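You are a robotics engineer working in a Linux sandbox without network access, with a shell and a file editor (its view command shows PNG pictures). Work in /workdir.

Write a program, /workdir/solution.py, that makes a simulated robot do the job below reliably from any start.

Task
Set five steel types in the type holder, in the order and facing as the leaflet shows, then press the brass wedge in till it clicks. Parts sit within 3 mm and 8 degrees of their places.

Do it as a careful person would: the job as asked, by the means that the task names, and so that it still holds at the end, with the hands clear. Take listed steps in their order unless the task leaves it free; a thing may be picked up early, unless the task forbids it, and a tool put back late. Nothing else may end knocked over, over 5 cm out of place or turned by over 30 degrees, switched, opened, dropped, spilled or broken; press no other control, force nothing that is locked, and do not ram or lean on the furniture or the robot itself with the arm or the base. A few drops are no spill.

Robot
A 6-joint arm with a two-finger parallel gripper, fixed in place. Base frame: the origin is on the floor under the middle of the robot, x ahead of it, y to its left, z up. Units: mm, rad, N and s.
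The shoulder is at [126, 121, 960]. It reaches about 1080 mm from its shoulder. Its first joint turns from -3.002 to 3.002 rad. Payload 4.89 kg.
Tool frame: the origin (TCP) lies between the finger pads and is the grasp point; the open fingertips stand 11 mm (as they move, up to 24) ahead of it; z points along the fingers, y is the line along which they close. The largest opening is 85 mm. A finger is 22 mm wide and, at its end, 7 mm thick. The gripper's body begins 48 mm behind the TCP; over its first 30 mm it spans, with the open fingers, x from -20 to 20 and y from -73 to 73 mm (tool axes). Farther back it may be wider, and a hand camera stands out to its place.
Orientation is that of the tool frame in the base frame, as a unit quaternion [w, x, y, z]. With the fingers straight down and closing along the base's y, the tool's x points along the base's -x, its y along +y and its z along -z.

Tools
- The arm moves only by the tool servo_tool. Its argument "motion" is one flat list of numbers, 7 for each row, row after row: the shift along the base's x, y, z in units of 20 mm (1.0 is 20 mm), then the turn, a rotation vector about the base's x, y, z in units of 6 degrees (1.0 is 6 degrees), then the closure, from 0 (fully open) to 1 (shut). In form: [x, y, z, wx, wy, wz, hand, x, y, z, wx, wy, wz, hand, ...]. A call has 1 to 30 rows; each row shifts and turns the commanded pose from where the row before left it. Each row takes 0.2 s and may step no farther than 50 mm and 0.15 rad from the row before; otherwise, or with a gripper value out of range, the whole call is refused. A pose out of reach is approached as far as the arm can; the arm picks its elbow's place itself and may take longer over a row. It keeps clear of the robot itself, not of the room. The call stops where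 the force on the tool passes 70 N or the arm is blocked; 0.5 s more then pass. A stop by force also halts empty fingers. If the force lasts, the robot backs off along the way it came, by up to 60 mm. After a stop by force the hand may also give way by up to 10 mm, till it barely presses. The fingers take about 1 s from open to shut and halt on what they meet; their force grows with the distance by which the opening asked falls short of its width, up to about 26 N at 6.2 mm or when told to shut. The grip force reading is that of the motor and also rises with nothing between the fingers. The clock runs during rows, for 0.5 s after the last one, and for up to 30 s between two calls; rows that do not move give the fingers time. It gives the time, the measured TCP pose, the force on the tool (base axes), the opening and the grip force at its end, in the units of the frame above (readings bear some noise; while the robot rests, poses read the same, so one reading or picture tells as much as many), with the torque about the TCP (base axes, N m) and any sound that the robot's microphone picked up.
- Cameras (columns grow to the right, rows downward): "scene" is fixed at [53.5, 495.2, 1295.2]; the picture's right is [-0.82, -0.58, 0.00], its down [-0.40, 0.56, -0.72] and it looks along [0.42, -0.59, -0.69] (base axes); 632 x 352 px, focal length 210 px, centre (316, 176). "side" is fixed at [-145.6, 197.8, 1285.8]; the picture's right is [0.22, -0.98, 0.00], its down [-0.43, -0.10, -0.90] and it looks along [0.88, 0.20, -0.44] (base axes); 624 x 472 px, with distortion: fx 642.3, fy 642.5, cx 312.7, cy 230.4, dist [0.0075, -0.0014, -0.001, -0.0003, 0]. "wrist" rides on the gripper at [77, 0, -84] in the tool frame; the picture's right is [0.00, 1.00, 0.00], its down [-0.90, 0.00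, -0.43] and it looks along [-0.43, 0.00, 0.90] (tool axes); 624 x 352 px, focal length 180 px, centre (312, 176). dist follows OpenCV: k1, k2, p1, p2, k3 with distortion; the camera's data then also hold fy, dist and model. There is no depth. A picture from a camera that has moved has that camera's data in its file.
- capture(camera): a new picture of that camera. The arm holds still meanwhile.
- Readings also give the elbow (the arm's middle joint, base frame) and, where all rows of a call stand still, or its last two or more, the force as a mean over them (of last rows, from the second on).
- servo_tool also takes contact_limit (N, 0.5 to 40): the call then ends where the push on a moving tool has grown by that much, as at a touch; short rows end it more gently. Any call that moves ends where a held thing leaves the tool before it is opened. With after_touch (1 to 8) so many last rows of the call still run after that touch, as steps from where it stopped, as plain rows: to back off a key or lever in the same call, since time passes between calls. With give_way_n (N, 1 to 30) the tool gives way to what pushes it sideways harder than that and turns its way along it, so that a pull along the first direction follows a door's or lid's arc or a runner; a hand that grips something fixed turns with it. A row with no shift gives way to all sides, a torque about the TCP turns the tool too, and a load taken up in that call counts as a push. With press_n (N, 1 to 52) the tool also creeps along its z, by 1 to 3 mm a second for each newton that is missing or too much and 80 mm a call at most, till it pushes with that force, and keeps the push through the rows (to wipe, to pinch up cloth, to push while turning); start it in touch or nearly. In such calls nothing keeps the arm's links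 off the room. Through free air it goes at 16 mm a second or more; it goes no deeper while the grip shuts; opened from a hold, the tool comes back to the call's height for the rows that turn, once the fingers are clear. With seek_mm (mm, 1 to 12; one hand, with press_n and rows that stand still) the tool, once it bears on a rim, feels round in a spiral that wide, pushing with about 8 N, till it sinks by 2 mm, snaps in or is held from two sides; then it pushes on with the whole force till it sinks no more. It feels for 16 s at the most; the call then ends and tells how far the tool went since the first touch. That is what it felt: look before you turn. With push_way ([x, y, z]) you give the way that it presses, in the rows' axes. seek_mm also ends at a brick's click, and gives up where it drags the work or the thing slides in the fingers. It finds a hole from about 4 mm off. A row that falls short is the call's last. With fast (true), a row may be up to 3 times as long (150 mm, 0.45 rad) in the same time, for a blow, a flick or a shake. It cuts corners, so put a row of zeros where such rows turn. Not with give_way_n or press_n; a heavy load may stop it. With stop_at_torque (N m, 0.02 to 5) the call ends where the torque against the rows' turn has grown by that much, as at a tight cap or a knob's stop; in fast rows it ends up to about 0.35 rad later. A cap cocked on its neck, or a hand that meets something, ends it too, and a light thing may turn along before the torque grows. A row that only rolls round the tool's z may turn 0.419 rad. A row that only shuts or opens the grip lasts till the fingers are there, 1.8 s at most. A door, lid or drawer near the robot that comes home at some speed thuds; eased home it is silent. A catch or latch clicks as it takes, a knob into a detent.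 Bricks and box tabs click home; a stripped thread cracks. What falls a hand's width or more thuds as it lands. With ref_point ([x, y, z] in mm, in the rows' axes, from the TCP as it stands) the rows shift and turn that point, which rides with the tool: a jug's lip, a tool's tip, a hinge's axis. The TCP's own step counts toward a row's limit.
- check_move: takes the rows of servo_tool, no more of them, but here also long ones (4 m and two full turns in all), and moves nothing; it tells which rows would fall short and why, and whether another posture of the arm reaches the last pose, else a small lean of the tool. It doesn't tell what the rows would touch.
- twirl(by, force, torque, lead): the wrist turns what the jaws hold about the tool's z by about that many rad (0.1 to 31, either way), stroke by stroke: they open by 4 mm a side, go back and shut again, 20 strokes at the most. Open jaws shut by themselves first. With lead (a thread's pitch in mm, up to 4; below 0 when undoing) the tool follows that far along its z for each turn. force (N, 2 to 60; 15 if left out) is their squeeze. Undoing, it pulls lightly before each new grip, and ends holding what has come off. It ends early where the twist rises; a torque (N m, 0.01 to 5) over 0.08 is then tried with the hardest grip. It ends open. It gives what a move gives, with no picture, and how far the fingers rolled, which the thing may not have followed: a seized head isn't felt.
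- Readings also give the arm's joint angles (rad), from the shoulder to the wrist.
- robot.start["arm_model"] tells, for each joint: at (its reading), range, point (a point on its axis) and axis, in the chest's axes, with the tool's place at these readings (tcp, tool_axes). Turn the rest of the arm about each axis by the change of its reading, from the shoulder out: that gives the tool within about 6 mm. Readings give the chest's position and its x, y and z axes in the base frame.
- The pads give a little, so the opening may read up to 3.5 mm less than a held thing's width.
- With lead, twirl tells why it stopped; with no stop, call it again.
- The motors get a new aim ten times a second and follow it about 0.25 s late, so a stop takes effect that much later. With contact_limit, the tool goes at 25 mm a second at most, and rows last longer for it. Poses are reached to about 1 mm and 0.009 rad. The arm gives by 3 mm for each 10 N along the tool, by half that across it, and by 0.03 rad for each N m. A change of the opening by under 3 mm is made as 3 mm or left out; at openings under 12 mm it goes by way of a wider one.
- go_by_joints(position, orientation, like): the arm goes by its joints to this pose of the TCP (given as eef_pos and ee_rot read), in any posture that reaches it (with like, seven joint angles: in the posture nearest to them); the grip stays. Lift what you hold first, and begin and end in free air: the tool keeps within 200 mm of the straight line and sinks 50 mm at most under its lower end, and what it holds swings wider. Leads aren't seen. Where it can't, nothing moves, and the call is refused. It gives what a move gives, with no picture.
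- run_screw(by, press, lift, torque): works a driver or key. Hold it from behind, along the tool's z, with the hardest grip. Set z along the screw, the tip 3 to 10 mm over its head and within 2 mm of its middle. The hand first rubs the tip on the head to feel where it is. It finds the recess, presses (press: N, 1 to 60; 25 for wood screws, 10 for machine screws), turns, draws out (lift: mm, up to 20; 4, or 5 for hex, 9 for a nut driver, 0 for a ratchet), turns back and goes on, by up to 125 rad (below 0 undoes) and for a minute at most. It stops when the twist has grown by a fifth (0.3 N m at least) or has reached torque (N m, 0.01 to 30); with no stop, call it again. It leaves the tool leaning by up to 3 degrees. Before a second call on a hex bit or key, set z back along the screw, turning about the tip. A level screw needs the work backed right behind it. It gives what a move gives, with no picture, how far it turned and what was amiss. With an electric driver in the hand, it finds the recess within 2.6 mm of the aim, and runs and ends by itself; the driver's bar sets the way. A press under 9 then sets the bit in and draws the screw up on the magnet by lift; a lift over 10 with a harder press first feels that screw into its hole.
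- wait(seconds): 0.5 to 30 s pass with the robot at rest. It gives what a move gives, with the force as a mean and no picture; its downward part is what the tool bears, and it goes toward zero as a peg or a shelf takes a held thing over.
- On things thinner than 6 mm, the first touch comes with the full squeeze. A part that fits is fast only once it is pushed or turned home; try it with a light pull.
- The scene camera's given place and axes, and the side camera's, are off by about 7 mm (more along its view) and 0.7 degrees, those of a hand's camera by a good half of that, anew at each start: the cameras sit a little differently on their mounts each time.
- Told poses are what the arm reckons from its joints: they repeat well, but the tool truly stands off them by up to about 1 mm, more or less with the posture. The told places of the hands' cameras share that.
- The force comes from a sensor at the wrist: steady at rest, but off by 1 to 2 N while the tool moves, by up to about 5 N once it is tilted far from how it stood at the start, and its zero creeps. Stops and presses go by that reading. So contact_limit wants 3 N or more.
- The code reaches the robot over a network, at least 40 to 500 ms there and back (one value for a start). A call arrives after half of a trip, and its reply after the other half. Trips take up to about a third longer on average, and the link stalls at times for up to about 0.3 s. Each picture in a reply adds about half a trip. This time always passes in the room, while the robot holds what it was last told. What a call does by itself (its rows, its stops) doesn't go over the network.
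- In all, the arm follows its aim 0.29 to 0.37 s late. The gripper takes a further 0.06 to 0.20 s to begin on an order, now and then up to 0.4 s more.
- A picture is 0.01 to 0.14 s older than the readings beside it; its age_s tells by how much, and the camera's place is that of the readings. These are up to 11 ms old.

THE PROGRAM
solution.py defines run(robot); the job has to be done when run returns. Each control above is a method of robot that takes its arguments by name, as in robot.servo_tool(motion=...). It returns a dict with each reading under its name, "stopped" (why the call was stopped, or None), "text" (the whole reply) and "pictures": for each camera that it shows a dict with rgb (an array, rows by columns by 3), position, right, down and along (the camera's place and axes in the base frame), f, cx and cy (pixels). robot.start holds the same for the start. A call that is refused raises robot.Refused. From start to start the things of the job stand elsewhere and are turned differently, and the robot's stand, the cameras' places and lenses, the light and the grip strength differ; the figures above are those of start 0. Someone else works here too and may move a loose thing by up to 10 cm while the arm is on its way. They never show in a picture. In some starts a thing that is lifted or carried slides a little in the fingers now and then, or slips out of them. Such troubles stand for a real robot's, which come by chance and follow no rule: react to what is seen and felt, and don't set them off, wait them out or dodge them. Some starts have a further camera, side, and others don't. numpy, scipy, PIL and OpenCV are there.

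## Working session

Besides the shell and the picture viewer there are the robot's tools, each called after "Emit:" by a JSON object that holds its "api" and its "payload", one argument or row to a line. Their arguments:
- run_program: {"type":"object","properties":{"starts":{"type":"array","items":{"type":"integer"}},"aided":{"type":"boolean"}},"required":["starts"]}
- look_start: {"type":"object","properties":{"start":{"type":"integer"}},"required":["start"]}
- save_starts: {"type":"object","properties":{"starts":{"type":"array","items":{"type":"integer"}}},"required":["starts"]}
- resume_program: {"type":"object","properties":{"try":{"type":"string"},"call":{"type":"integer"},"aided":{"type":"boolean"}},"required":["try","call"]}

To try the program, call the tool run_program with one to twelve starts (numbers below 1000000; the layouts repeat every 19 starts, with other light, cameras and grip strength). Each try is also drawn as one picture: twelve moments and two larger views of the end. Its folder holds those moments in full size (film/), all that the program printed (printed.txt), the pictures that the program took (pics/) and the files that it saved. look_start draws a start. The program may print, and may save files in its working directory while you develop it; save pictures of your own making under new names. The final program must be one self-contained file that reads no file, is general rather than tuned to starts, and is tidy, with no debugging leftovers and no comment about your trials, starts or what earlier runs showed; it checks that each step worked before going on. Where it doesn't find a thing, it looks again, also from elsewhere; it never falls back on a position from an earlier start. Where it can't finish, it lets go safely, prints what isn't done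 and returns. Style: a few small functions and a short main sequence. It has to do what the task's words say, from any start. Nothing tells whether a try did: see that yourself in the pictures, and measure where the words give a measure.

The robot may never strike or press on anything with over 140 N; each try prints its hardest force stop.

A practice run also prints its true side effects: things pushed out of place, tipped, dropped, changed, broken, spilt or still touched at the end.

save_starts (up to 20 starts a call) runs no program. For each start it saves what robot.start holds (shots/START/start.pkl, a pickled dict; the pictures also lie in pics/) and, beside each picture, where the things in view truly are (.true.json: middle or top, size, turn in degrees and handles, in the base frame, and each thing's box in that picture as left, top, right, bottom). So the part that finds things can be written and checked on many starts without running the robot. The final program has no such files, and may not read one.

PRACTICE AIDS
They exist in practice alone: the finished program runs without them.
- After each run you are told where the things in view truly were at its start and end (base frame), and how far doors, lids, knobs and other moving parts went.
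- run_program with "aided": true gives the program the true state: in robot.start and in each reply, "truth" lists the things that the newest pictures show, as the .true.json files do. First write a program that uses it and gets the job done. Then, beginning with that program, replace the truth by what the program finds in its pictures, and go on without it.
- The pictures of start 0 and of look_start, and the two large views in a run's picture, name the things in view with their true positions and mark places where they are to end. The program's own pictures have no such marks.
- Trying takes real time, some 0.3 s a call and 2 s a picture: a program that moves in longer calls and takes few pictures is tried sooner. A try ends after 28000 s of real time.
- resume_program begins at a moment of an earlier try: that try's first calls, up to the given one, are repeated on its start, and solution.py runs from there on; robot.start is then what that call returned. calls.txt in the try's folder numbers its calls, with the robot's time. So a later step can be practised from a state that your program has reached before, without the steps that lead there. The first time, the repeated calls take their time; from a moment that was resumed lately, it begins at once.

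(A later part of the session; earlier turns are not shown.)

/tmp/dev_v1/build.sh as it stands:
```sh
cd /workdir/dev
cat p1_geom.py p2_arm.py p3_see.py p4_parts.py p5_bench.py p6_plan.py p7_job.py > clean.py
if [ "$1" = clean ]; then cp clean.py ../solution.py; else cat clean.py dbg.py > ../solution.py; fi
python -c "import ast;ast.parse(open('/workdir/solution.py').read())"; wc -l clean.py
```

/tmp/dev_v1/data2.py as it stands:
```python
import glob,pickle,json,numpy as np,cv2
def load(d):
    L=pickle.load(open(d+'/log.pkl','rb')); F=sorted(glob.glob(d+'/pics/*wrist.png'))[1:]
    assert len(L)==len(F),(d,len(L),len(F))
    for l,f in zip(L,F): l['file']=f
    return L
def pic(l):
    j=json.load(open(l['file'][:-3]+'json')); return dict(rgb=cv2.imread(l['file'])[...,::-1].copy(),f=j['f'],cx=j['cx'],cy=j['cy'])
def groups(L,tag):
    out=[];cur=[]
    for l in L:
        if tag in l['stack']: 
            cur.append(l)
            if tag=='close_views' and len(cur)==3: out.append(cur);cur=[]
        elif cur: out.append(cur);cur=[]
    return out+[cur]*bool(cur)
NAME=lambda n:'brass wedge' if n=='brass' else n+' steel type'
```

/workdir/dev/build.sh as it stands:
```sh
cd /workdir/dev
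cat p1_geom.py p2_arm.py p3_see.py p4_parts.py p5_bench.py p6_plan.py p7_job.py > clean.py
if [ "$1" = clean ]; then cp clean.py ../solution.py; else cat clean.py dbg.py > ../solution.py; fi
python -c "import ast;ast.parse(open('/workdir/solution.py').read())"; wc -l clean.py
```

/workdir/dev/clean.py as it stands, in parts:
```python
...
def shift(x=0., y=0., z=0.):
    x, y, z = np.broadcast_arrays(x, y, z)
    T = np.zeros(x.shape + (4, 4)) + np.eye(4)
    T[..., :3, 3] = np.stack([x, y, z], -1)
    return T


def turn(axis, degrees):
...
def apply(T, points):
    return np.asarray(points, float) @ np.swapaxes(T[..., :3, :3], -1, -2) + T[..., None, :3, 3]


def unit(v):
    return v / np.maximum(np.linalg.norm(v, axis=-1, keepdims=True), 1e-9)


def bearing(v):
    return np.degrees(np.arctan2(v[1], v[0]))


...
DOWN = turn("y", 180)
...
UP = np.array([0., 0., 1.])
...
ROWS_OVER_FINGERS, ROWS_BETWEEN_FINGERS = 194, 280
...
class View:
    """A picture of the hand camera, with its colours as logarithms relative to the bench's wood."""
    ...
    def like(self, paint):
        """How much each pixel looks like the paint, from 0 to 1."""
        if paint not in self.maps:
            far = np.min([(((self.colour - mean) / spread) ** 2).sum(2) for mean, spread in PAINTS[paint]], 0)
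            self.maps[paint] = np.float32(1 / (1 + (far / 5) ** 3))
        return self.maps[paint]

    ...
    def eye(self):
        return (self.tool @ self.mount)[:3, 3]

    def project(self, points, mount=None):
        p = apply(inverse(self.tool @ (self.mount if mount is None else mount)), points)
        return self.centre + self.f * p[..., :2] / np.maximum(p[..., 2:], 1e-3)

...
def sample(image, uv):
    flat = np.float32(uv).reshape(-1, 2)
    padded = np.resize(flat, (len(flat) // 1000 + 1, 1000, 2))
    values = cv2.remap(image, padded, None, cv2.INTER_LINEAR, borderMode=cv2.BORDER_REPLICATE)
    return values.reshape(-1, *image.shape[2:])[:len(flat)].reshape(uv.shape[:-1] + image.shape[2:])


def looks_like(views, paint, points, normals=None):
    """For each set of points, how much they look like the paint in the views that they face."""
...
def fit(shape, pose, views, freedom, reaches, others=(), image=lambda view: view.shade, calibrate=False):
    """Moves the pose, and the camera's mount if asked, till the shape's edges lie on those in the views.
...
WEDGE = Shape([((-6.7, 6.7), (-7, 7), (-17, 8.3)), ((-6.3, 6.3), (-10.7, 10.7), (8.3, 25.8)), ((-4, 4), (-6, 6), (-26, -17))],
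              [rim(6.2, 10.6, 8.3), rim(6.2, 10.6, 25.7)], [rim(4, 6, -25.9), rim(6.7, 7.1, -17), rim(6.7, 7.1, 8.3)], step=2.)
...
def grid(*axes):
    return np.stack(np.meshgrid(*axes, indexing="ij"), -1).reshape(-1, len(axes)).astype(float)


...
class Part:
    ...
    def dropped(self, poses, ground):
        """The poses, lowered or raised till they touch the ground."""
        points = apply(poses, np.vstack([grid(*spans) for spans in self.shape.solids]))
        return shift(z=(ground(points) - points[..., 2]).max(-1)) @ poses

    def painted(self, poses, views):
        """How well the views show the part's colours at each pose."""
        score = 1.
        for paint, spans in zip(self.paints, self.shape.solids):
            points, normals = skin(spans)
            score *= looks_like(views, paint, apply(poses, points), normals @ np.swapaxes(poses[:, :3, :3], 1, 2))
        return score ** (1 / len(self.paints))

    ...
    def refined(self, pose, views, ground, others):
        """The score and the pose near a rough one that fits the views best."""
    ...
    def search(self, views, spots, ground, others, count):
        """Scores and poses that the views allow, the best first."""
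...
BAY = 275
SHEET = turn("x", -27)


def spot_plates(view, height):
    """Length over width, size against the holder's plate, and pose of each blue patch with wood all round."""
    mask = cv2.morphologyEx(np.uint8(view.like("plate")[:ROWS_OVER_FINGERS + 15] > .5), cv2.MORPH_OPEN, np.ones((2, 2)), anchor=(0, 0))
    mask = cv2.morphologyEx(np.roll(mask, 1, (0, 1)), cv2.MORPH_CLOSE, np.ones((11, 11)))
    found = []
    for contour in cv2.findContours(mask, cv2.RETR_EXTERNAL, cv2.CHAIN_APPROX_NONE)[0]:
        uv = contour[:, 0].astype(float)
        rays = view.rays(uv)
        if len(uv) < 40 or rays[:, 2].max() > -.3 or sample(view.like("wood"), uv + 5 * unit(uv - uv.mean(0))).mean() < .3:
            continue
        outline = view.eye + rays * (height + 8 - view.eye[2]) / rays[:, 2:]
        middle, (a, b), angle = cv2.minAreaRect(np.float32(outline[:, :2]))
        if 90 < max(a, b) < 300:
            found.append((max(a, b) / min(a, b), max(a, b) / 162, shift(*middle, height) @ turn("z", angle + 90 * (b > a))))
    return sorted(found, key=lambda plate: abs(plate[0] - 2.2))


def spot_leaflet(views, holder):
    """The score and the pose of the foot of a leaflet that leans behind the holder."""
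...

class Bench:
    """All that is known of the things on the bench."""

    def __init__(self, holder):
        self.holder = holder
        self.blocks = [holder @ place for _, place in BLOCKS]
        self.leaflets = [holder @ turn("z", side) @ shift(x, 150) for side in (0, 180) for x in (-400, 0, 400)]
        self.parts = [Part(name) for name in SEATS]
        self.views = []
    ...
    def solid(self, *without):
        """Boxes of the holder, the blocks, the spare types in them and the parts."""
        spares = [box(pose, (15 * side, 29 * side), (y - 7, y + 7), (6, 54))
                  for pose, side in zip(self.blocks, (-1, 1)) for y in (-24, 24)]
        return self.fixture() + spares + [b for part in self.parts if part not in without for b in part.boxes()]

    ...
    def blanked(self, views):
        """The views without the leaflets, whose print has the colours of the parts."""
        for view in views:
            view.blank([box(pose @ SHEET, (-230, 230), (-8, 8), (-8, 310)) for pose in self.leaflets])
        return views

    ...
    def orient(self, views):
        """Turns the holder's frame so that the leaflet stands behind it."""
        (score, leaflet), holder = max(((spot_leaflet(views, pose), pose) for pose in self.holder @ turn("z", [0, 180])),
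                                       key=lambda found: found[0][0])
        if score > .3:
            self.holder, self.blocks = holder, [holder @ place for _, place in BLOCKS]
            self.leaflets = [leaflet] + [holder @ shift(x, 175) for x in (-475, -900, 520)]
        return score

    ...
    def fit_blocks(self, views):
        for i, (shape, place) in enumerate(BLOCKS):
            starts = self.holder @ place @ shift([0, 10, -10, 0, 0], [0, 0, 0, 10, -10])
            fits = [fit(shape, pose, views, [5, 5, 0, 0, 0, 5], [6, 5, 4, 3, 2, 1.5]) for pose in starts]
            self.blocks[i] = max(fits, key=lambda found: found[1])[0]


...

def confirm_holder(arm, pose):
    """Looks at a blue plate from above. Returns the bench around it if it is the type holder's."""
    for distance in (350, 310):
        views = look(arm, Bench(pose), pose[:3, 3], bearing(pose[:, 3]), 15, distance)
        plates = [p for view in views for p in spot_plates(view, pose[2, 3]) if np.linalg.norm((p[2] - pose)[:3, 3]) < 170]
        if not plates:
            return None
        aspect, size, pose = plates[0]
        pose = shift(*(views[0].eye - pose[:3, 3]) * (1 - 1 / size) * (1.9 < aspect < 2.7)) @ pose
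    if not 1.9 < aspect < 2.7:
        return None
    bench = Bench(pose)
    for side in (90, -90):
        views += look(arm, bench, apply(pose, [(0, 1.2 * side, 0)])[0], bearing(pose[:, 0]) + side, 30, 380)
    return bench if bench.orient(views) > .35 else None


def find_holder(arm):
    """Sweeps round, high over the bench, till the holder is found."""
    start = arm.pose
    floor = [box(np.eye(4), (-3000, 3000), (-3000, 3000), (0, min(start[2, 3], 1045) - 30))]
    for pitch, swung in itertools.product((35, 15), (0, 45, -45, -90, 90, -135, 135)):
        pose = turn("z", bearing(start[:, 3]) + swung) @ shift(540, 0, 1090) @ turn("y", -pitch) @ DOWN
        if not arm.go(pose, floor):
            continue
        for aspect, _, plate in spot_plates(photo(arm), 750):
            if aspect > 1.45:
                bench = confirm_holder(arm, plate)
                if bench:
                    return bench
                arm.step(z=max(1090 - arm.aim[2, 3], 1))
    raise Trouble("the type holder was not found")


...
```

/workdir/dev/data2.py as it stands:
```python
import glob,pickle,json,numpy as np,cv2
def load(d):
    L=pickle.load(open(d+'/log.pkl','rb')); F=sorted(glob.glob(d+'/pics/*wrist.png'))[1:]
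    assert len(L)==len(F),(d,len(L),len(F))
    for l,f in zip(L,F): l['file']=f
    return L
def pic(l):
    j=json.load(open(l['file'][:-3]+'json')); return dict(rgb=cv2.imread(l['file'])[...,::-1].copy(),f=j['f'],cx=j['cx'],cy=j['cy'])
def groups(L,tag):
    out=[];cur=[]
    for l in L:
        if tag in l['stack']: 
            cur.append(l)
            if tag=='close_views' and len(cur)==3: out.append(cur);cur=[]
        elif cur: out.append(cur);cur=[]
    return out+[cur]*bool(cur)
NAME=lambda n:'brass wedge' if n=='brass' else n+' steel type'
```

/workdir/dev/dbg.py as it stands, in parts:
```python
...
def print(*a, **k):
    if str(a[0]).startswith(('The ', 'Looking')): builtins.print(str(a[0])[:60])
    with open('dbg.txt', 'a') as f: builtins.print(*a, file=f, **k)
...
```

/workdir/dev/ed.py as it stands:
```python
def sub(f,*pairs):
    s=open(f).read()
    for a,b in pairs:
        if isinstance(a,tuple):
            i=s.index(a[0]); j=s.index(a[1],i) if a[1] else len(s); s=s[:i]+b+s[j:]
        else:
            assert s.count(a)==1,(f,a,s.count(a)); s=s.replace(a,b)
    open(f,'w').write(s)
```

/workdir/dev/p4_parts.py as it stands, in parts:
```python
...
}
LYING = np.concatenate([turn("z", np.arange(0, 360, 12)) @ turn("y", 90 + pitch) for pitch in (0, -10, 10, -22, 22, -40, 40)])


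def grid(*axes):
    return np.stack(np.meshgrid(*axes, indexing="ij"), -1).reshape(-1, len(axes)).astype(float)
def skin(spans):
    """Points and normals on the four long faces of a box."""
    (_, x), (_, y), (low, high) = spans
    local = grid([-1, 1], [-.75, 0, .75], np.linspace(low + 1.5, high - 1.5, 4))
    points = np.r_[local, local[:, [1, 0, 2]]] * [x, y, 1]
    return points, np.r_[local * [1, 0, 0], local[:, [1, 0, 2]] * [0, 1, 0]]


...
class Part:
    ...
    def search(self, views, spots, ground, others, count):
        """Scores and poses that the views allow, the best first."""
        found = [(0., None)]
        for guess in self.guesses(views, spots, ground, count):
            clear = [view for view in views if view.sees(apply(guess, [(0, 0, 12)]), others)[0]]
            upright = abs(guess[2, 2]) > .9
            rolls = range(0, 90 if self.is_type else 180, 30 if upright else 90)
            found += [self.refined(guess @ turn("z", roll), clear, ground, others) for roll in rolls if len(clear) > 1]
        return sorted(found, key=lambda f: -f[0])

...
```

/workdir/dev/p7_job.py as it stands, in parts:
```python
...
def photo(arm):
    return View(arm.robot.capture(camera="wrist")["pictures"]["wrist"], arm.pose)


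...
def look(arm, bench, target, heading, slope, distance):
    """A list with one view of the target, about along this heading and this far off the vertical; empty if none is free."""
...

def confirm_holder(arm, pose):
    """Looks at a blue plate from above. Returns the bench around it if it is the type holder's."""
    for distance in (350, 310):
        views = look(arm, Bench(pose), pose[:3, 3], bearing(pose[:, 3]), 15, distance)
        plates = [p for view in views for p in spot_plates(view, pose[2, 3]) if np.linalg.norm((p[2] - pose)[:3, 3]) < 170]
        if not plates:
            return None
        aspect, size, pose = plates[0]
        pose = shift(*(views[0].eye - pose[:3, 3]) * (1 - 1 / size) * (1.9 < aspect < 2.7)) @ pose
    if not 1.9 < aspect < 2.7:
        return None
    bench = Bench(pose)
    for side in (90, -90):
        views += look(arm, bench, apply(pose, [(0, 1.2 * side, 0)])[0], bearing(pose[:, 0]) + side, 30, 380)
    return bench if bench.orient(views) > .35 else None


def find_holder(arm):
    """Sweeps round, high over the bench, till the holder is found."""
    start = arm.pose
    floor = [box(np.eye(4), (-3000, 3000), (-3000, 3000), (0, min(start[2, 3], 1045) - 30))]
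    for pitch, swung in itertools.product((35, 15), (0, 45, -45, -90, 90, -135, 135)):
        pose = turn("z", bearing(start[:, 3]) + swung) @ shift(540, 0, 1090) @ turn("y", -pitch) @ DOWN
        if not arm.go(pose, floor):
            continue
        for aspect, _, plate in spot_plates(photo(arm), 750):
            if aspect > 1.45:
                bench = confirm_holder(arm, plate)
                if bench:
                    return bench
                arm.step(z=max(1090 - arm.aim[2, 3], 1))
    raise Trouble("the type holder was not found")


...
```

```bash
cd /workdir/dev; python - <<'E'
from ed import sub
sub('p5_bench.py',(('def spot_plates','class Bench'),'''def best_match(views, poses, marks):
    """The score and the pose, of those given, at which the views best show each set of points in its paint."""
    score = 1.
    for paint, points in marks:
        score = score * looks_like(views, paint, apply(poses, points))
        keep = np.argsort(-score)[:len(poses) // 3 + 1]
        poses, score = poses[keep], score[keep]
    return score[0] ** (1 / len(marks)), poses[0]


def spot_holder(view):
    """The score and the pose of the likeliest holder in a view of a bench of about the usual height."""
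    rays = view.rays(view.pixels[::2, ::2][(view.like("plate") * view.usable)[::2, ::2] > .5])
    rays = rays[rays[:, 2] < -.4]
    if not len(rays):
        return 0., None
    ends = view.eye + rays * (TABLE_HEIGHT + 8 - view.eye[2]) / rays[:, 2:] - 8 * UP
    poses = shift(*ends[::len(ends) // 3000 + 1].T)[:, None] @ turn("z", np.arange(0, 360, 6)) @ shift(69)
    return best_match([view], poses.reshape(-1, 4, 4), HOLDER_MARKS)


def match_holder(views, pose):
    """The score and the pose of the holder near a rough pose."""
    x, y, z, yaw = grid(*[np.arange(-4, 5)] * 4).T
    for step in (8, 3, 1.5):
        poses = shift(*step * np.array([x, y, z])) @ pose @ turn("z", step * yaw / 2)
        score, pose = best_match(views, poses, HOLDER_MARKS)
    return score, pose


'''),
('''SHEET = turn("x", -27)
''','''SHEET = turn("x", -27)
TABLE_HEIGHT = 750
HOLDER_MARKS = [("plate", grid([62, 70, 78], [-11, 0, 11], [8])), ("plate", grid([-62, -70, -78], [-11, 0, 11], [8])),
                ("wood", grid([-88, 88], [-28, -10, 10, 28], [0])), ("wood", grid(range(-70, 71, 20), [-42, 42], [0])),
                ("plate", grid(range(-50, 51, 20), [-32, 32], [8]))]
LEAFLET_MARKS = [("white", apply(SHEET, grid(range(-200, 201, 50), [0], [7, 19]))),
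                 ("wood", grid(range(-200, 201, 50), [-7], [0])),
                 ("plate", apply(SHEET, np.r_[grid([55, 100, 145], [0], [36, 97]), grid([22, 180], [0], [67]),
                                              [(-160, 0, 55), (-110, 0, 48), (-60, 0, 40), (-28, 0, 58)]])),
                 ("white", apply(SHEET, grid([-204, -2, 204], [0], [30, 60, 90])))]
'''),
('''        (score, leaflet), holder = max(((spot_leaflet(views, pose), pose) for pose in self.holder @ turn("z", [0, 180])),
                                       key=lambda found: found[0][0])
''','''        x, y, yaw = grid(range(-90, 151, 10), range(120, 281, 4), range(-26, 27, 2)).T
        score, leaflet, holder = max(((*best_match(views, pose @ shift(x, y) @ turn("z", yaw), LEAFLET_MARKS), pose)
                                      for pose in self.holder @ turn("z", [0, 180])), key=lambda found: found[0])
'''))
E
sh build.sh
cat > t19.py <<'E'
exec(open('clean.py').read())
from data2 import *
import sys,glob,time
np.set_printoptions(precision=0,suppress=True)
for d in sorted(glob.glob('../runs/01[2-6]_start*')):
    try: L=load(d)
    except Exception as e: print(d,'x'); continue
    H=L[-1]['holder']; H=H if H is not None else shift(403,-680,740)@turn('z',-90); h=H[:3,3]
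    out=d[8:]+': '; t=time.time(); C=[]
    err=lambda T: f"{np.linalg.norm(T[:2,3]-h[:2]):.0f},{T[2,3]-740:.0f},{(bearing(T[:,0])-bearing(H[:,0])+90)%180-90:.0f}" if T is not None and np.linalg.norm(T[:2,3]-h[:2])<100 else 'X'
    for l in L[:14]:
        if l['stack'][-1]=='find_holder':
            s,T=spot_holder(View(pic(l),l['tool'])); out+=f' {s:.2f}({err(T)})'
            if err(T)!='X': T0=T
        elif 'confirm_holder' in l['stack']: C.append(View(pic(l),l['tool']))
    if H is not None and C:
        s,T=match_holder(C[-4:-3] or C[-1:],T0); out+=f' | {s:.2f}({err(T)})'
        s,T=match_holder(C[-3:],T); out+=f' | {s:.2f}({err(T)})'
    print(out[:250].replace('0.','.'),round(time.time()-t,1))
E
python t19.py
```

```text
1182 clean.py
012_start0:  .25(21,10,12) .32(26,10,-12) | .58(5,5,-1) | .59(5,2,-1) 0.5
012_start1:  .34(28,10,-12) .30(22,10,0) | .56(3,-2,0) | .67(0,-2,0) 0.4
012_start11:  .42(7,10,0) | .59(4,2,1) | .62(5,10,0) 0.3
012_start2:  .33(23,10,-12) | .58(1,-4,0) | .72(1,-0,1) 0.3
012_start3:  .30(19,10,-6) | .57(1,-4,1) | .72(1,-1,1) 0.4
012_start4:  .31(14,10,18) | .56(5,0,-0) | .68(1,8,-0) 0.3
012_start6:  .31(56,10,-66) | .32(56,-17,-59) | .34(70,-37,-60) 0.4
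012_start7:  .37(21,10,-12) | .59(2,-8,0) | .70(1,1,0) 0.4
012_start9:  .37(16,10,-12) | .61(1,2,1) | .76(1,6,0) 0.3
013_start10:  .31(14,10,-0) .28(25,10,6) | .57(5,-2,0) | .65(5,-2,0) 0.4
013_start12:  .32(26,10,-12) | .60(6,0,0) | .63(6,10,0) 0.4
013_start13:  .37(X) | .39(X) | .46(X) 0.4
013_start14:  .31(15,10,0) | .55(5,0,0) | .64(1,-8,-1) 0.4
013_start15:  .33(19,10,12) | .58(4,-3,-1) | .65(2,0,-0) 0.4
013_start16:  .30(4,10,-6) | .60(8,-7,1) | .57(2,14,1) 0.3
013_start17:  .32(25,10,12) | .54(3,-2,0) | .60(3,-2,-1) 0.4
013_start18:  .32(24,10,-12) | .59(6,-8,0) | .65(0,10,0) 0.4
013_start8:  .33(X) .32(X) .44(13,10,3) | .56(6,8,1) | .68(2,-5,-0) 0.7
014_start1:  .33(20,10,0) .30(25,10,-12) | .56(5,4,1) | .67(1,-4,-1) 0.4
014_start12:  .30(35,10,-12) | .60(7,6,1) | .64(7,10,0) 0.4
014_start13:  .37(X) .31(6,10,0) | .60(3,4,1) | .73(2,10,1) 0.6
014_start7:  .36(12,10,0) | .58(3,-8,1) | .71(1,2,1) 0.4
../runs/015_start13 x
016_start10:  .31(25,10,-12) .29(23,10,6) .32(X) .22(X) .30(14,10,-0) .36(23,10,-12) .30(X) .31(X) | .54(6,2,-0) | .71(6,2,1) 1.1
016_start18:  .33(17,10,-12) | .59(7,-9,0) | .65(1,10,0) 0.3
016_start20:  .33(23,10,-12) .33(26,10,0) | .56(6,2,0) | .60(6,-1,0) 0.4
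016_start23:  .34(20,10,-12) | .54(2,-2,-0) | .67(0,1,1) 0.3
016_start26:  .37(16,10,0) .32(20,10,0) | .59(8,2,1) | .64(6,-2,1) 0.4
016_start29:  .29(23,10,6) .32(X) .32(22,10,-12) .22(X) .27(X) .34(24,10,-6) .31(X) .30(16,10,-12) | .58(2,-2,1) | .68(2,1,1) 1.0
016_start3:  .29(18,10,-6) | .59(0,-1,0) | .73(0,0,0) 0.3
016_start4:  .31(20,10,-12) | .55(5,14,1) | .67(1,10,1) 0.3
```

```bash
cd /workdir/dev; python - <<'E'
from ed import sub
sub('p5_bench.py',(('def spot_holder','class Bench'),'''def spot_plates(view):
    """Rough poses of the oblong blue patches with wood all round, those most like the holder's plate first."""
    mask = np.uint8(view.like("plate")[:ROWS_OVER_FINGERS + 15] > .5)
    mask = cv2.morphologyEx(cv2.morphologyEx(mask, cv2.MORPH_OPEN, np.ones((2, 2))), cv2.MORPH_CLOSE, np.ones((11, 11)))
    found = []
    for contour in cv2.findContours(mask, cv2.RETR_EXTERNAL, cv2.CHAIN_APPROX_NONE)[0]:
        uv = contour[:, 0].astype(float)
        rays, around = view.rays(uv), sample(view.like("wood"), uv + 5 * unit(uv - uv.mean(0)))
        if len(uv) < 40 or rays[:, 2].max() > -.3 or around.mean() < .3:
            continue
        outline = view.eye + rays * (TABLE_HEIGHT + 8 - view.eye[2]) / rays[:, 2:]
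        middle, sides, _ = cv2.minAreaRect(np.float32(outline[:, :2]))
        if 90 < max(sides) < 300 and 1.4 < max(sides) / min(sides) < 5:
            found.append((abs(max(sides) / min(sides) - 2.2), shift(*middle, TABLE_HEIGHT)))
    return [pose for _, pose in sorted(found, key=lambda plate: plate[0])]


def match_holder(views, pose):
    """The score and the pose of the holder near a rough place."""
    for wide, high, yaws, step in [(64, 0, 90, 6), (16, 32, 8, 4), (6, 12, 3, 1.5)]:
        across = np.arange(-wide, wide + 1, step)
        x, y, z, yaw = grid(across, across, np.arange(-high, high + 1, 2 * step), np.arange(-yaws, yaws + 1, step)).T
        score, pose = best_match(views, shift(x, y, z) @ pose @ turn("z", yaw), HOLDER_MARKS)
    return score, pose


'''))
sub('p7_job.py',(('def confirm_holder','def find_holder'),'''def confirm_holder(arm, pose):
    """Looks at a blue plate from above and from both sides. Returns the bench around it if it is the type holder's."""
    views = look(arm, Bench(pose), pose[:3, 3], bearing(pose[:, 3]), 15, 350)
    score, pose = match_holder(views, pose) if views else (0, None)
    if score < .35:
        return None
    for side in (90, -90):
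        views += look(arm, Bench(pose), apply(pose, [(0, 1.2 * side, 0)])[0], bearing(pose[:, 0]) + side, 30, 380)
    score, pose = match_holder(views, pose)
    bench = Bench(pose)
    return bench if score > .45 and bench.orient(views) > .35 else None


'''),
('''        for aspect, _, plate in spot_plates(photo(arm), 750):
            if aspect > 1.45:
                bench = confirm_holder(arm, plate)
                if bench:
                    return bench
                arm.step(z=max(1090 - arm.aim[2, 3], 1))
''','''        for plate in spot_plates(photo(arm)):
            bench = confirm_holder(arm, plate)
            if bench:
                return bench
            arm.step(z=max(1090 - arm.aim[2, 3], 1))
'''))
E
sh build.sh
cat > t19.py <<'E'
exec(open('clean.py').read())
from data2 import *
import sys,glob,time
np.set_printoptions(precision=0,suppress=True)
for d in sorted(glob.glob('../runs/01[2-6]_start*')):
    try: L=load(d)
    except Exception as e: print(d,'x'); continue
    H=L[-1]['holder']; H=H if H is not None else shift(403,-680,740)@turn('z',-90); h=H[:3,3]
    out=d[8:]+': '; t=time.time(); C=[]
    err=lambda T: f"{np.linalg.norm(T[:2,3]-h[:2]):.0f},{T[2,3]-740:.0f},{(bearing(T[:,0])-bearing(H[:,0])+90)%180-90:.0f}" if T is not None and np.linalg.norm(T[:2,3]-h[:2])<100 else 'X'
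    for i,l in enumerate(L[:14]):
        if l['stack'][-1]=='find_holder':
            P=spot_plates(View(pic(l),l['tool'])); out+=f' [{len(P)}]'
            C=[]
            for m in L[i+1:]:
                if 'confirm_holder' not in m['stack']: break
                C.append(View(pic(m),m['tool']))
            if P and C:
                s,T=match_holder(C[:1],P[0]); out+=f' {s:.2f}({err(T)})'
                if len(C)==4:
                    V=C[:1]+C[2:]; s,T=match_holder(V,T); out+=f' > {s:.2f}({err(T)}) o{Bench(T).orient(V):.2f}'
    print(out[:250].replace('0.','.'),round(time.time()-t,1))
E
python t19.py
```

```text
1183 clean.py
012_start0:  [0] [1] .57(5,4,-1) > .60(5,1,0) o.78 0.5
012_start1:  [0] [1] .56(3,-6,0) > .64(0,-2,0) o.79 0.5
012_start11:  [1] .59(5,-2,0) > .62(4,9,0) o.74 0.5
012_start2:  [2] .57(1,0,0) > .71(1,0,2) o.79 0.5
012_start3:  [1] .57(1,0,0) > .70(1,0,0) o.78 0.5
012_start4:  [1] .55(4,2,-0) > .66(1,10,-0) o.78 0.5
012_start6:  [1] .53(9,17,0) > .58(7,1,-0) o.78 0.5
012_start7:  [1] .58(1,-6,0) > .68(1,-1,0) o.79 0.5
012_start9:  [1] .60(2,2,0) > .75(1,7,0) o.77 0.5
013_start10:  [1] [0] 0.1
013_start12:  [1] .59(5,-3,0) > .61(7,10,0) o.74 0.5
013_start13:  [1] .24(X) 0.1
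013_start14:  [1] .56(6,1,0) > .63(1,-10,0) o.79 0.5
013_start15:  [1] .57(3,0,-0) > .64(3,0,-0) o.79 0.5
013_start16:  [1] .60(7,-6,0) > .57(1,19,2) o.60 0.5
013_start17:  [2] .30(64,-1,-68) 0.2
013_start18:  [1] .59(6,-5,0) > .64(1,11,0) o.67 0.5
013_start8:  [0] [1] .24(X) [0] 0.3
014_start1:  [0] [1] .56(2,-6,0) > .64(3,3,0) o.77 0.5
014_start12:  [1] .59(5,2,0) > .62(7,11,0) o.74 0.5
014_start13:  [1] .24(X) [2] .60(3,2,0) > .73(1,10,0) o.77 0.6
014_start7:  [1] .58(1,-3,2) > .71(0,2,0) o.79 0.5
../runs/015_start13 x
016_start10:  [1] .55(5,-1,0) [0] [0] [0] [1] .54(3,-4,0) [1] .53(7,3,0) [0] [0] 0.5
016_start18:  [1] .59(7,-9,0) > .64(1,9,0) o.70 0.5
016_start20:  [0] [1] .56(5,-1,0) > .58(5,-4,0) o.79 0.5
016_start23:  [1] .54(2,-1,-0) > .66(1,1,-0) o.78 0.5
016_start26:  [0] [1] .59(6,-4,0) > .63(6,4,0) o.76 0.5
016_start29:  [1] [0] [1] .56(2,2,2) [0] [0] [1] .55(2,-4,0) [0] [1] .56(1,0,2) 0.6
016_start3:  [1] .59(0,-1,-0) > .72(0,1,-0) o.78 0.5
016_start4:  [1] .56(2,6,-2) > .66(1,11,-0) o.78 0.5
```

```bash
cd /workdir/dev; cat > /tmp/x.py <<'E'
exec(open('clean.py').read())
from data2 import *
L=load('../runs/013_start17'); print(L[-1]['holder'][:3,3])
l=L[0]; print([T[:3,3].round() for T in spot_plates(View(pic(l),l['tool']))], L[1]['tool'][:3,3])
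cv2.imwrite('/tmp/a.png',np.hstack([pic(l)['rgb'] for l in L[:2]])[...,::-1])
E
PYTHONPATH=. python /tmp/x.py
```

```text
Traceback (most recent call last):
  File "/tmp/x.py", line 1, in <module>
    exec(open('clean.py').read())
    ~~~~^^^^^^^^^^^^^^^^^^^^^^^^^
  File "<string>", line 6, in <module>
ModuleNotFoundError: No module named 'cv2'
```

View /tmp/a.png

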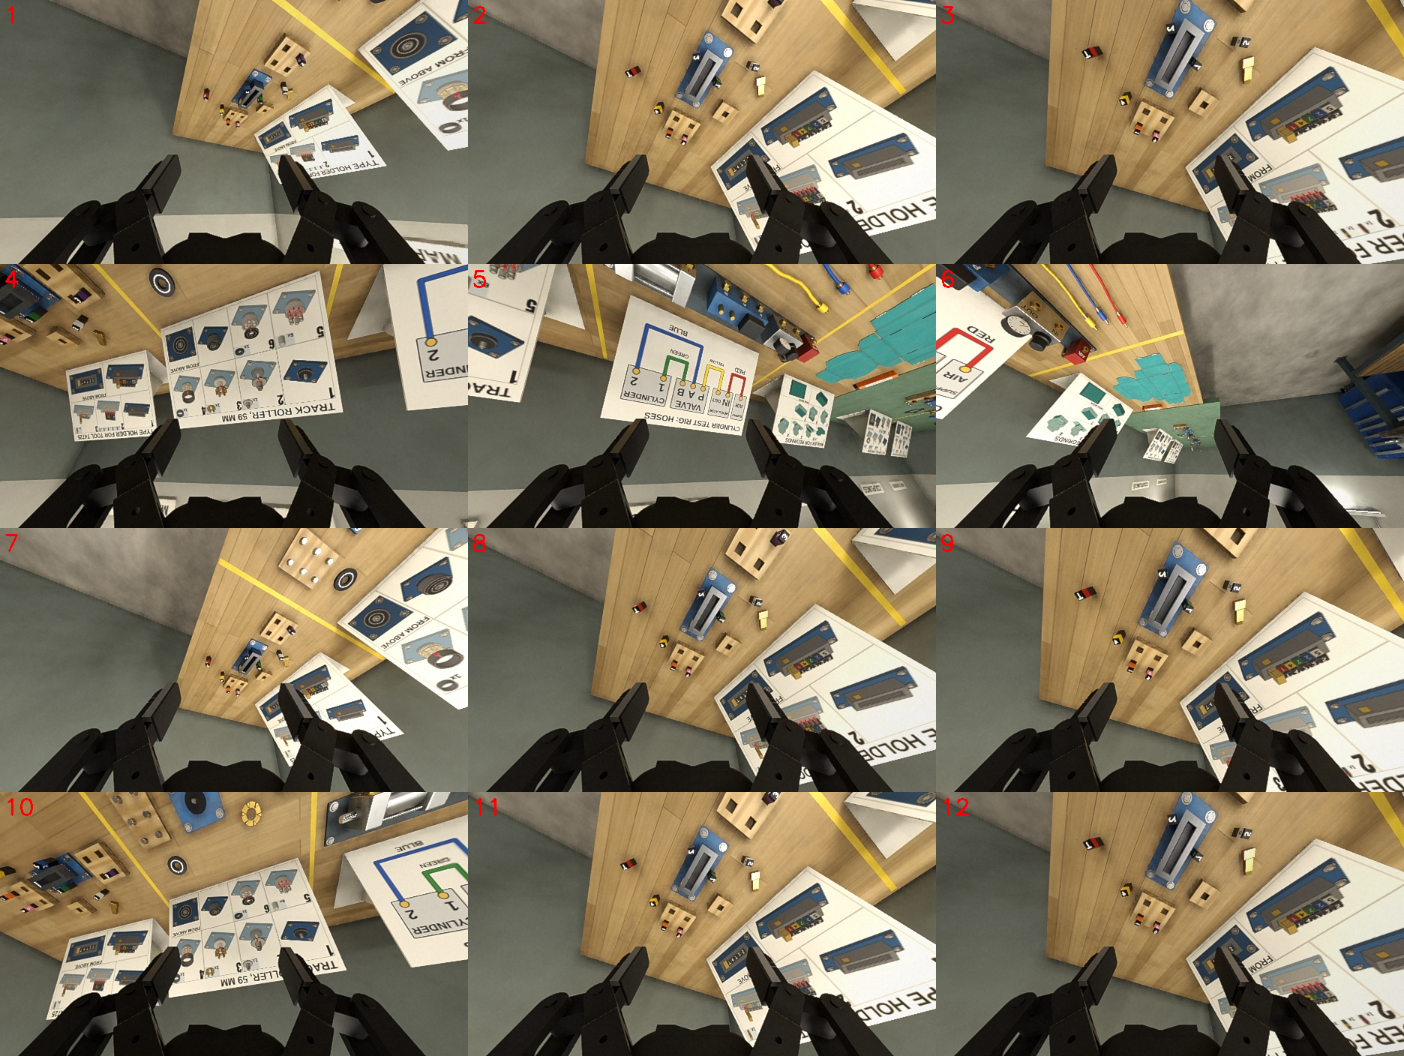

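```bash
cd /workdir/dev; cp /tmp/x.py t20.py; cat >> t20.py <<'E'
V=[View(pic(L[1]),L[1]['tool'])]; H=L[-1]['holder']
for z in (0,10):
  print([looks_like(V,p,apply(H@shift(z=z),q)).round(2) for p,q in HOLDER_MARKS])
E
python t20.py
```

```text
[779.59480774 453.52419283 739.55894582]
[array([747., 450., 750.]), array([326., 454., 750.])] [ 341.5  474.5 1024.8]
[np.float32(0.0), np.float32(0.63), np.float32(0.45), np.float32(0.27), np.float32(0.28)]
[np.float32(0.0), np.float32(0.51), np.float32(0.0), np.float32(0.2), np.float32(0.24)]
```

```bash
cd /workdir/dev; python - <<'E'
from ed import sub
sub('p7_job.py',('''    for pitch, swung in itertools.product((35, 15), (0, 45, -45, -90, 90, -135, 135)):
        pose = turn("z", bearing(start[:, 3]) + swung) @ shift(540, 0, 1090) @ turn("y", -pitch) @ DOWN
''','''    headings = [bearing(start[:, 3]) + swung for swung in (0, 45, -45, -90, 90, -135, 135)]
    for pitch, heading in itertools.product((35, 15), [heading for heading in headings if abs(heading) < 112]):
        pose = turn("z", heading) @ shift(540, 0, 1090) @ turn("y", -pitch) @ DOWN
'''))
E
sh build.sh; grep -n "brass" ../runs/016_start3/dbg.txt | cut -c1-170 | head -60
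```

```text
1184 clean.py
2:  found white e1.3 blue e1.4 green e1.6 yellow e0.9 red e1.0 brass e1.8
20:  found green e1.1 yellow e0.9 red e1.2 brass e1.9
37:  found yellow e1.9 red e1.2 brass e1.9
48:  found yellow e2.4 red e1.1 brass e1.9
65:  inspect True brass e2.7 score 0.20  [ 22.3 -53.9  10.7] pic 122
66:  plan brass seat=False cost -0.5 w52 tilt 0/0 tip [-2.8 -7.7  0. ] goal [-165.  -105.    10.7] cpu 1
68:Looking again: the fingers missed the brass part.
69:  found brass e1.5
70:  inspect True brass e2.1 score 0.19  [ 21.2 -54.6  10.7] pic 140
71:  plan brass seat=False cost -0.5 w52 tilt 0/0 tip [-2.8 -7.7  0. ] goal [-165.  -105.    10.7] cpu 1
75:  found brass e2.4
76:  inspect True brass e1.6 score 0.22  [-163.8  -88.5   10.7] pic 159
77:  plan brass seat=False cost 0.3 w14 tilt 40/50 tip [0.  0.  4.7] goal [ 50.1 104.8  32. ] cpu 1
96:Looking again: the brass part did not go in.
97:  found brass e2.5
98:  inspect True brass e1.5 score 0.24  [-163.6  -87.1   10.7] pic 178
99:  plan brass seat=False cost 0.3 w14 tilt 40/50 tip [0.  0.  4.7] goal [ 50.1 104.8  32. ] cpu 1
111:  inspect True brass e18.1 score 0.14 yaw err 179 [ 52.3 104.1  49.2] pic 182
112:  plan brass seat=True cost -2.1 w22 tilt 0/0 tip [-6.   0.   1.4] goal [36.  0. 46.] cpu 2
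115:  found brass e18.1
116:  inspect True brass e18.0 score 0.10 yaw err -179 [ 51.6 106.9  49.2] pic 199
117:  plan brass seat=True cost -1.9 w22 tilt 0/0 tip [-6.   0.  -0.6] goal [36.  0. 46.] cpu 2
140:Looking again: the brass part did not go in.
141:  found brass e18.7
142:  inspect True brass e18.0 score 0.11 yaw err -179 [ 51.9 106.5  49.2] pic 218
143:  plan brass seat=True cost -0.9 w22 tilt 20/20 tip [4.8 0.  4.2] goal [36.  0. 46.] cpu 1
167:Looking again: the brass part did not go in.
168:  found brass e18.6
169:  inspect True brass e18.0 score 0.11 yaw err -176 [ 52.  105.9  49.2] pic 237
170:  plan brass seat=True cost -0.9 w22 tilt 20/20 tip [4.8 0.  4.2] goal [36.  0. 46.] cpu 1
192:  found brass e0.8
193:  inspect True brass e0.8 score 0.43  [94.8 56.2  6.7] pic 255
194:  plan brass seat=False cost -0.3 w52 tilt 0/0 tip [4.2 0.3 0. ] goal [-165.  -105.     6.7] cpu 1
197:  found brass e1.2
198:  inspect True brass e1.2 score 0.42  [-161.3 -102.2    6.7] pic 272
199:  plan brass seat=True cost 3.1 w22 tilt 50/40 tip [-4.3  0.   8.6] goal [36.  0. 46.] cpu 1
222:  brass [35.7  0.8 45.2] 0.0 0
```

```bash
cd /workdir/dev; cat > t21.py <<'E'
exec(open('clean.py').read())
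from data2 import *
import sys,glob
np.set_printoptions(precision=1,suppress=True)
for d in sys.argv[1:]:
    L=load(d); View.mount=L[-1]['mount']; b=Bench(L[-1]['holder'])
    O=groups(L,'overview')
    if not O: continue
    V=[View(pic(l),l['tool']) for l in O[0]]; b.orient(V); b.fit_blocks(V); w=b.parts[-1]
    for g in groups(L,'close_views'):
        t=g[-1]['truth'].get('brass wedge')
        if not t or len(g)<3: continue
        c=np.array(t['centre']); V=[View(pic(l),l['tool']) for l in g]
        uv=V[0].project([c])[0]
        if abs(uv[0]-312)>25 or np.linalg.norm(V[0].eye-c)>175 or np.linalg.norm(V[1].eye-c)>175 or abs(V[1].project([c])[0,0]-312)>25: continue
        b.blanked(V); O=[l for l in L if l['n']<g[0]['n'] and 'overview' in l['stack']]
        spots=c+grid(np.arange(-24,25,3),np.arange(-24,25,3),[0])+[1,1,0]
        F=w.search(V,spots,b.ground,b.solid(w),2)
        print(d[8:],g[-1]['n'],'tilt',t['tilt'],'z',c[2]-740,*[f"{s:.2f}(e{np.linalg.norm(P[:3,3]-c):.1f} {np.degrees(np.arccos(P[2,2])):.0f} {abs(P[2,1]):.0f})" for s,P in F[:4] if P is not None])
        if t['tilt']<5 and c[2]>768:
            for r in (0,90):
                s,P=w.refined(b.blocks[2]@shift(z=32)@turn('z',r),V,b.ground,b.solid(w)); print('    hole',r,round(s,2),P[:3,3]-c, w.painted(P[None],V))
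E
python t21.py ../runs/016_start3 ../runs/016_start26 ../runs/016_start18 ../runs/014_start7
```

```text
016_start3 122 tilt 82 z 10.0 0.01(e48.7 90 1) 0.01(e47.6 90 0) 0.01(e48.0 90 1) 0.01(e21.3 0 0)
016_start3 140 tilt 82 z 10.0 0.02(e15.4 90 1) 0.01(e34.9 132 0) 0.01(e35.0 130 1) 0.01(e19.9 90 0)
016_start3 159 tilt 82 z 10.0 0.09(e3.8 90 0) 0.07(e1.8 90 1) 0.07(e2.0 90 1) 0.04(e3.8 90 0)
016_start3 178 tilt 82 z 10.0 0.05(e2.3 90 1) 0.05(e2.3 90 1) 0.04(e4.1 90 0) 0.04(e3.9 90 0)
016_start3 182 tilt 0 z 32.0 0.01(e34.1 90 1) 0.01(e34.2 90 1) 0.01(e39.1 90 0) 0.01(e37.4 90 0)
    hole 0 0.0 [-1.8  1.4  9. ] [0.]
    hole 90 0.0 [-2.4  1.2  9. ] [0.]
016_start3 199 tilt 0 z 32.0 0.02(e30.1 0 0) 0.02(e39.1 90 1) 0.01(e34.5 0 0) 0.01(e31.3 0 0)
    hole 0 0.0 [ 2.3 -1.5  9. ] [0.]
    hole 90 0.0 [ 0.9 -4.5  9. ] [0.]
016_start3 218 tilt 0 z 32.0 0.05(e21.4 0 0) 0.05(e19.5 0 0) 0.05(e19.0 0 0) 0.05(e20.4 nan 0)
    hole 0 0.02 [-4.3  0.4 18. ] [0.3]
    hole 90 0.04 [ 2.7  0.5 18. ] [0.4]
016_start3 237 tilt 0 z 32.0 0.03(e31.5 48 0) 0.03(e18.8 0 0) 0.03(e18.7 0 0) 0.03(e20.3 0 0)
    hole 0 0.02 [ 3.4 -6.4  9. ] [0.2]
    hole 90 0.03 [ 3.1 -4.5 18. ] [0.2]
016_start3 255 tilt 90 z 7.0 0.06(e20.0 0 0) 0.06(e20.0 0 0) 0.05(e20.9 nan 0) 0.05(e20.3 0 0)
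016_start3 272 tilt 90 z 7.0 0.04(e20.4 0 0) 0.04(e20.8 0 0) 0.04(e20.1 0 0) 0.04(e20.0 0 0)
016_start26 164 tilt 90 z 7.0 0.38(e0.8 90 0) 0.15(e4.9 90 1) 0.11(e5.6 90 1) 0.11(e1.1 90 0)
016_start26 169 tilt 90 z 7.0 0.45(e0.6 90 0) 0.18(e4.9 90 1) 0.13(e1.6 90 0) 0.09(e4.7 90 1)
016_start26 187 tilt 90 z 7.0 0.45(e0.6 90 0) 0.18(e4.8 90 1) 0.13(e5.2 90 1) 0.11(e1.6 90 0)
016_start26 205 tilt 90 z 7.0 0.43(e0.8 90 0) 0.15(e4.8 90 1) 0.13(e1.2 90 0) 0.11(e4.9 90 1)
016_start18 89 tilt 90 z 7.0 0.38(e1.7 90 0) 0.38(e1.7 90 0) 0.14(e5.8 90 1) 0.14(e5.5 90 1)
016_start18 94 tilt 90 z 7.0 0.43(e1.9 90 0) 0.19(e5.8 90 1) 0.12(e2.8 90 0) 0.11(e5.9 90 1)
014_start7 158 tilt 90 z 7.0 0.31(e1.1 90 0) 0.31(e1.1 90 0) 0.11(e5.2 90 1) 0.11(e5.1 90 1)
014_start7 176 tilt 90 z 7.0 0.30(e0.2 90 0) 0.30(e0.2 90 0) 0.11(e4.4 90 1) 0.11(e4.4 90 1)
014_start7 181 tilt 90 z 7.0 0.38(e0.5 90 0) 0.14(e4.3 90 1) 0.10(e1.0 90 0) 0.09(e4.6 90 1)/workdir/dev/t21.py:19: RuntimeWarning: invalid value encountered in arccos
  print(d[8:],g[-1]['n'],'tilt',t['tilt'],'z',c[2]-740,*[f"{s:.2f}(e{np.linalg.norm(P[:3,3]-c):.1f} {np.degrees(np.arccos(P[2,2])):.0f} {abs(P[2,1]):.0f})" for s,P in F[:4] if P is not None])
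```

```bash
cd /workdir/dev; python - <<'E'
from ed import sub
sub('data2.py',("sorted(glob.glob(d+'/pics/*wrist.png'))","sorted(glob.glob(d+'/pics/*wrist.png'),key=lambda f:int(f.split('/')[-1].split('_')[0]))"))
E
python t21.py ../runs/016_start3 2>/dev/null
```

```text
016_start3 122 tilt 82 z 10.0 0.20(e2.2 90 1) 0.16(e2.6 90 0) 0.09(e4.5 90 1) 0.08(e2.6 90 0)
016_start3 140 tilt 82 z 10.0 0.20(e2.2 90 1) 0.16(e2.5 90 0) 0.11(e2.7 90 1) 0.09(e3.2 90 0)
016_start3 159 tilt 82 z 10.0 0.22(e1.6 90 1) 0.17(e3.2 90 0) 0.12(e2.8 90 1) 0.09(e5.0 90 0)
016_start3 178 tilt 82 z 10.0 0.22(e2.1 90 1) 0.14(e4.2 90 0) 0.10(e1.5 90 1) 0.09(e3.8 90 0)
016_start3 182 tilt 0 z 32.0 0.14(e18.1 0 0) 0.09(e9.1 0 0) 0.07(e18.2 0 0) 0.07(e18.5 0 0)
    hole 0 0.08 [ 2.2  1.6 18. ] [0.6]
    hole 90 0.14 [ 0.6 -1.6 18. ] [0.6]
016_start3 199 tilt 0 z 32.0 0.10(e18.1 nan 0) 0.10(e18.1 0 0) 0.10(e18.1 0 0) 0.08(e18.1 0 0)
    hole 0 0.07 [-1.   2.1 18. ] [0.5]
    hole 90 0.08 [ 0.9  0.2 18. ] [0.6]
016_start3 218 tilt 0 z 32.0 0.10(e18.0 0 0) 0.10(e18.0 0 0) 0.09(e18.2 0 0) 0.08(e18.1 nan 0)
    hole 0 0.07 [-0.7  2.1 18. ] [0.5]
    hole 90 0.1 [ 1.3 -0.3 18. ] [0.5]
016_start3 237 tilt 0 z 32.0 0.11(e18.0 0 0) 0.10(e18.0 0 0) 0.10(e18.0 nan 0) 0.08(e18.3 0 0)
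    hole 0 0.07 [-1.1 -1.7  9. ] [0.4]
    hole 90 0.11 [ 0.3 -0.7 18. ] [0.5]
016_start3 255 tilt 90 z 7.0 0.43(e0.8 90 0) 0.43(e0.8 90 0) 0.16(e5.0 90 1) 0.14(e4.8 90 1)
016_start3 272 tilt 90 z 7.0 0.42(e1.2 90 0) 0.15(e5.1 90 1) 0.12(e1.3 90 0) 0.10(e5.3 90 1)
```

```bash
cd /workdir/dev; python - <<'E'
from ed import sub
sub('p4_parts.py',('''        score = 1.
        for paint, spans in zip(self.paints, self.shape.solids):
            points, normals = skin(spans)
            score *= looks_like(views, paint, apply(poses, points), normals @ np.swapaxes(poses[:, :3, :3], 1, 2))
        return score ** (1 / len(self.paints))
''','''        scores = []
        for paint, spans in zip(self.paints, self.shape.solids):
            points, normals = skin(spans)
            scores.append(looks_like(views, paint, apply(poses, points), normals @ np.swapaxes(poses[:, :3, :3], 1, 2)))
        if not self.is_type:
            scores[2][poses[:, 2, 2] > .99] = .3    # An upright wedge has its tip in a hole.
        return np.prod(scores, axis=0) ** (1 / len(scores))
'''),
('''            upright = abs(guess[2, 2]) > .9
            rolls = range(0, 90 if self.is_type else 180, 30 if upright else 90)
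            found += [self.refined(guess @ turn("z", roll), clear, ground, others) for roll in rolls if len(clear) > 1]
''','''            if guess[2, 2] > .9:
                rolls = turn("z", range(0, 90 if self.is_type else 180, 30))
            else:
                rolls = [np.eye(4)] + [ON_EDGE] * (not self.is_type)
            found += [self.refined(guess @ roll, clear, ground, others) for roll in rolls if len(clear) > 1]
'''),
('''for pitch in (0, -10, 10, -22, 22, -40, 40)])
''','''for pitch in (0, -10, 10, -22, 22, -40, 40)])
# On its edge, the wedge rests on its head and its tip.
ON_EDGE = turn("z", 90) @ turn("x", -8.3)
'''))
E
sh build.sh; python t21.py ../runs/016_start3 ../runs/016_start26 ../runs/014_start7 ../runs/013_start8 ../runs/013_start1[2-8] 2>/dev/null
```

```text
1190 clean.py
016_start3 122 tilt 82 z 10.0 0.24(e0.6 84 1) 0.16(e2.6 90 0) 0.08(e2.6 90 0) 0.08(e1.7 82 1)
016_start3 140 tilt 82 z 10.0 0.25(e0.8 82 1) 0.16(e2.5 90 0) 0.09(e3.2 90 0) 0.08(e2.2 82 1)
016_start3 159 tilt 82 z 10.0 0.28(e1.0 82 1) 0.17(e3.2 90 0) 0.14(e4.4 86 1) 0.09(e5.0 90 0)
016_start3 178 tilt 82 z 10.0 0.30(e0.5 82 1) 0.14(e4.2 90 0) 0.11(e2.5 81 1) 0.09(e3.8 90 0)
016_start3 182 tilt 0 z 32.0 0.11(e18.1 0 0) 0.08(e9.1 0 0) 0.08(e9.1 0 0) 0.07(e9.1 0 0)
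    hole 0 0.06 [1.2 0.3 9. ] [0.5]
    hole 90 0.11 [ 0.6 -1.6 18. ] [0.5]
016_start3 199 tilt 0 z 32.0 0.07(e18.0 0 0) 0.07(e18.2 0 0) 0.07(e18.2 0 0) 0.06(e18.9 0 0)
    hole 0 0.06 [ 1.  -0.3  9. ] [0.4]
    hole 90 0.09 [-0.2  0.8  9. ] [0.4]
016_start3 218 tilt 0 z 32.0 0.08(e18.0 0 0) 0.08(e18.0 0 0) 0.06(e18.3 nan 0) 0.06(e18.4 0 0)
    hole 0 0.05 [-0.7  2.1 18. ] [0.4]
    hole 90 0.08 [ 0.3  0.2 18. ] [0.4]
016_start3 237 tilt 0 z 32.0 0.09(e18.0 0 0) 0.09(e18.0 0 0) 0.09(e18.1 0 0) 0.07(e18.0 0 0)
    hole 0 0.07 [-1.1 -1.7  9. ] [0.4]
    hole 90 0.09 [ 0.5 -0.4 18. ] [0.4]
016_start3 255 tilt 90 z 7.0 0.43(e0.8 90 0) 0.43(e0.8 90 0) 0.17(e2.0 84 1) 0.16(e2.1 83 1)
016_start3 272 tilt 90 z 7.0 0.42(e1.2 90 0) 0.17(e2.9 84 1) 0.12(e1.3 90 0) 0.11(e1.4 85 1)
016_start26 164 tilt 90 z 7.0 0.38(e0.8 90 0) 0.15(e1.8 81 1) 0.13(e1.8 83 1) 0.11(e1.1 90 0)
016_start26 169 tilt 90 z 7.0 0.45(e0.6 90 0) 0.17(e2.3 79 1) 0.13(e1.6 90 0) 0.12(e1.9 88 1)
016_start26 187 tilt 90 z 7.0 0.45(e0.6 90 0) 0.17(e2.9 79 1) 0.14(e1.8 85 1) 0.11(e1.6 90 0)
016_start26 205 tilt 90 z 7.0 0.43(e0.8 90 0) 0.20(e1.7 82 1) 0.16(e0.9 86 1) 0.13(e1.2 90 0)
014_start7 158 tilt 90 z 7.0 0.31(e1.1 90 0) 0.31(e1.1 90 0) 0.14(e2.5 83 1) 0.14(e2.6 83 1)
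014_start7 176 tilt 90 z 7.0 0.30(e0.2 90 0) 0.30(e0.2 90 0) 0.14(e1.3 83 1) 0.13(e1.7 83 1)
014_start7 181 tilt 90 z 7.0 0.38(e0.5 90 0) 0.15(e0.9 81 1) 0.10(e1.0 90 0) 0.09(e3.4 83 1)
013_start8 49 tilt 90 z 7.0 0.38(e1.6 90 0) 0.17(e1.5 90 1) 0.11(e1.6 90 0) 0.07(e3.3 81 1)
013_start12 45 tilt 90 z 7.0 0.42(e0.6 90 0) 0.18(e1.3 88 1) 0.11(e0.8 90 0) 0.08(e1.5 81 1)
013_start12 50 tilt 90 z 7.0 0.41(e0.8 90 0) 0.18(e1.7 85 1) 0.11(e2.9 90 0) 0.11(e0.7 84 1)
```

```bash
cd /workdir/dev; cat > t22.py <<'E'
exec(open('clean.py').read())
from data2 import *
np.set_printoptions(precision=2,suppress=True)
L=load('../runs/016_start3'); View.mount=L[-1]['mount']; b=Bench(L[-1]['holder'])
V=[View(pic(l),l['tool']) for l in groups(L,'overview')[0]]; b.orient(V); b.fit_blocks(V); w=b.parts[-1]
g=L[179:182]; t=g[-1]['truth']['brass wedge']; print(t); c=np.array(t['centre']); P=shift(*c)@turn('z',t['yaw'])
V=[View(pic(l),l['tool']) for l in g]; b.blanked(V)
print(w.dropped(P[None],b.ground)[0,:3,3]-c, w.painted(P[None],V), b.blocks[2][:3,3]-c)
for spans in WEDGE.solids:
    p,n=skin(spans); print(looks_like(V,'brass',apply(P,p),n@P[:3,:3].T))
print(fit(WEDGE,P,V,[3,3,0,0,0,8],[5,3,2,2,1.5,1.5],b.solid(w)))
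T=[]
for l,v in zip(g,V):
    uv=v.project([c])[0]; M=np.float32([[4,0,200-4*uv[0]],[0,4,200-4*uv[1]]])
    a=cv2.warpAffine(pic(l)['rgb'],M,(400,400),flags=cv2.INTER_CUBIC); m=cv2.warpAffine(np.uint8(255*v.like('brass')*v.usable),M,(400,400))
    for q in v.project(apply(P,WEDGE.points)): cv2.circle(a,tuple(int(x) for x in 4*(q-uv)+200),1,(255,0,0),-1)
    T.append(np.vstack([a,np.dstack([m]*3)]))
cv2.imwrite('/tmp/a.png',np.hstack(T)[...,::-1])
E
python t22.py
```

```text
{'name': 'brass wedge', 'centre': [732.0, 608.0, 772.0], 'size': [14.0, 22.0, 52.0], 'yaw': -90.0, 'tilt': 0, 'foot_top_z': [746.0, 798.0]}
[0.  0.  0.8] [0.42] [ -1.7   -0.97 -31.2 ]
0.42298666
0.59584683
0.057153024
(array([[  0.01,   1.  ,   0.  , 732.94],
       [ -1.  ,   0.01,   0.  , 606.65],
       [  0.  ,   0.  ,   1.  , 772.  ],
       [  0.  ,   0.  ,   0.  ,   1.  ]]), 0.4265312225809599)
```

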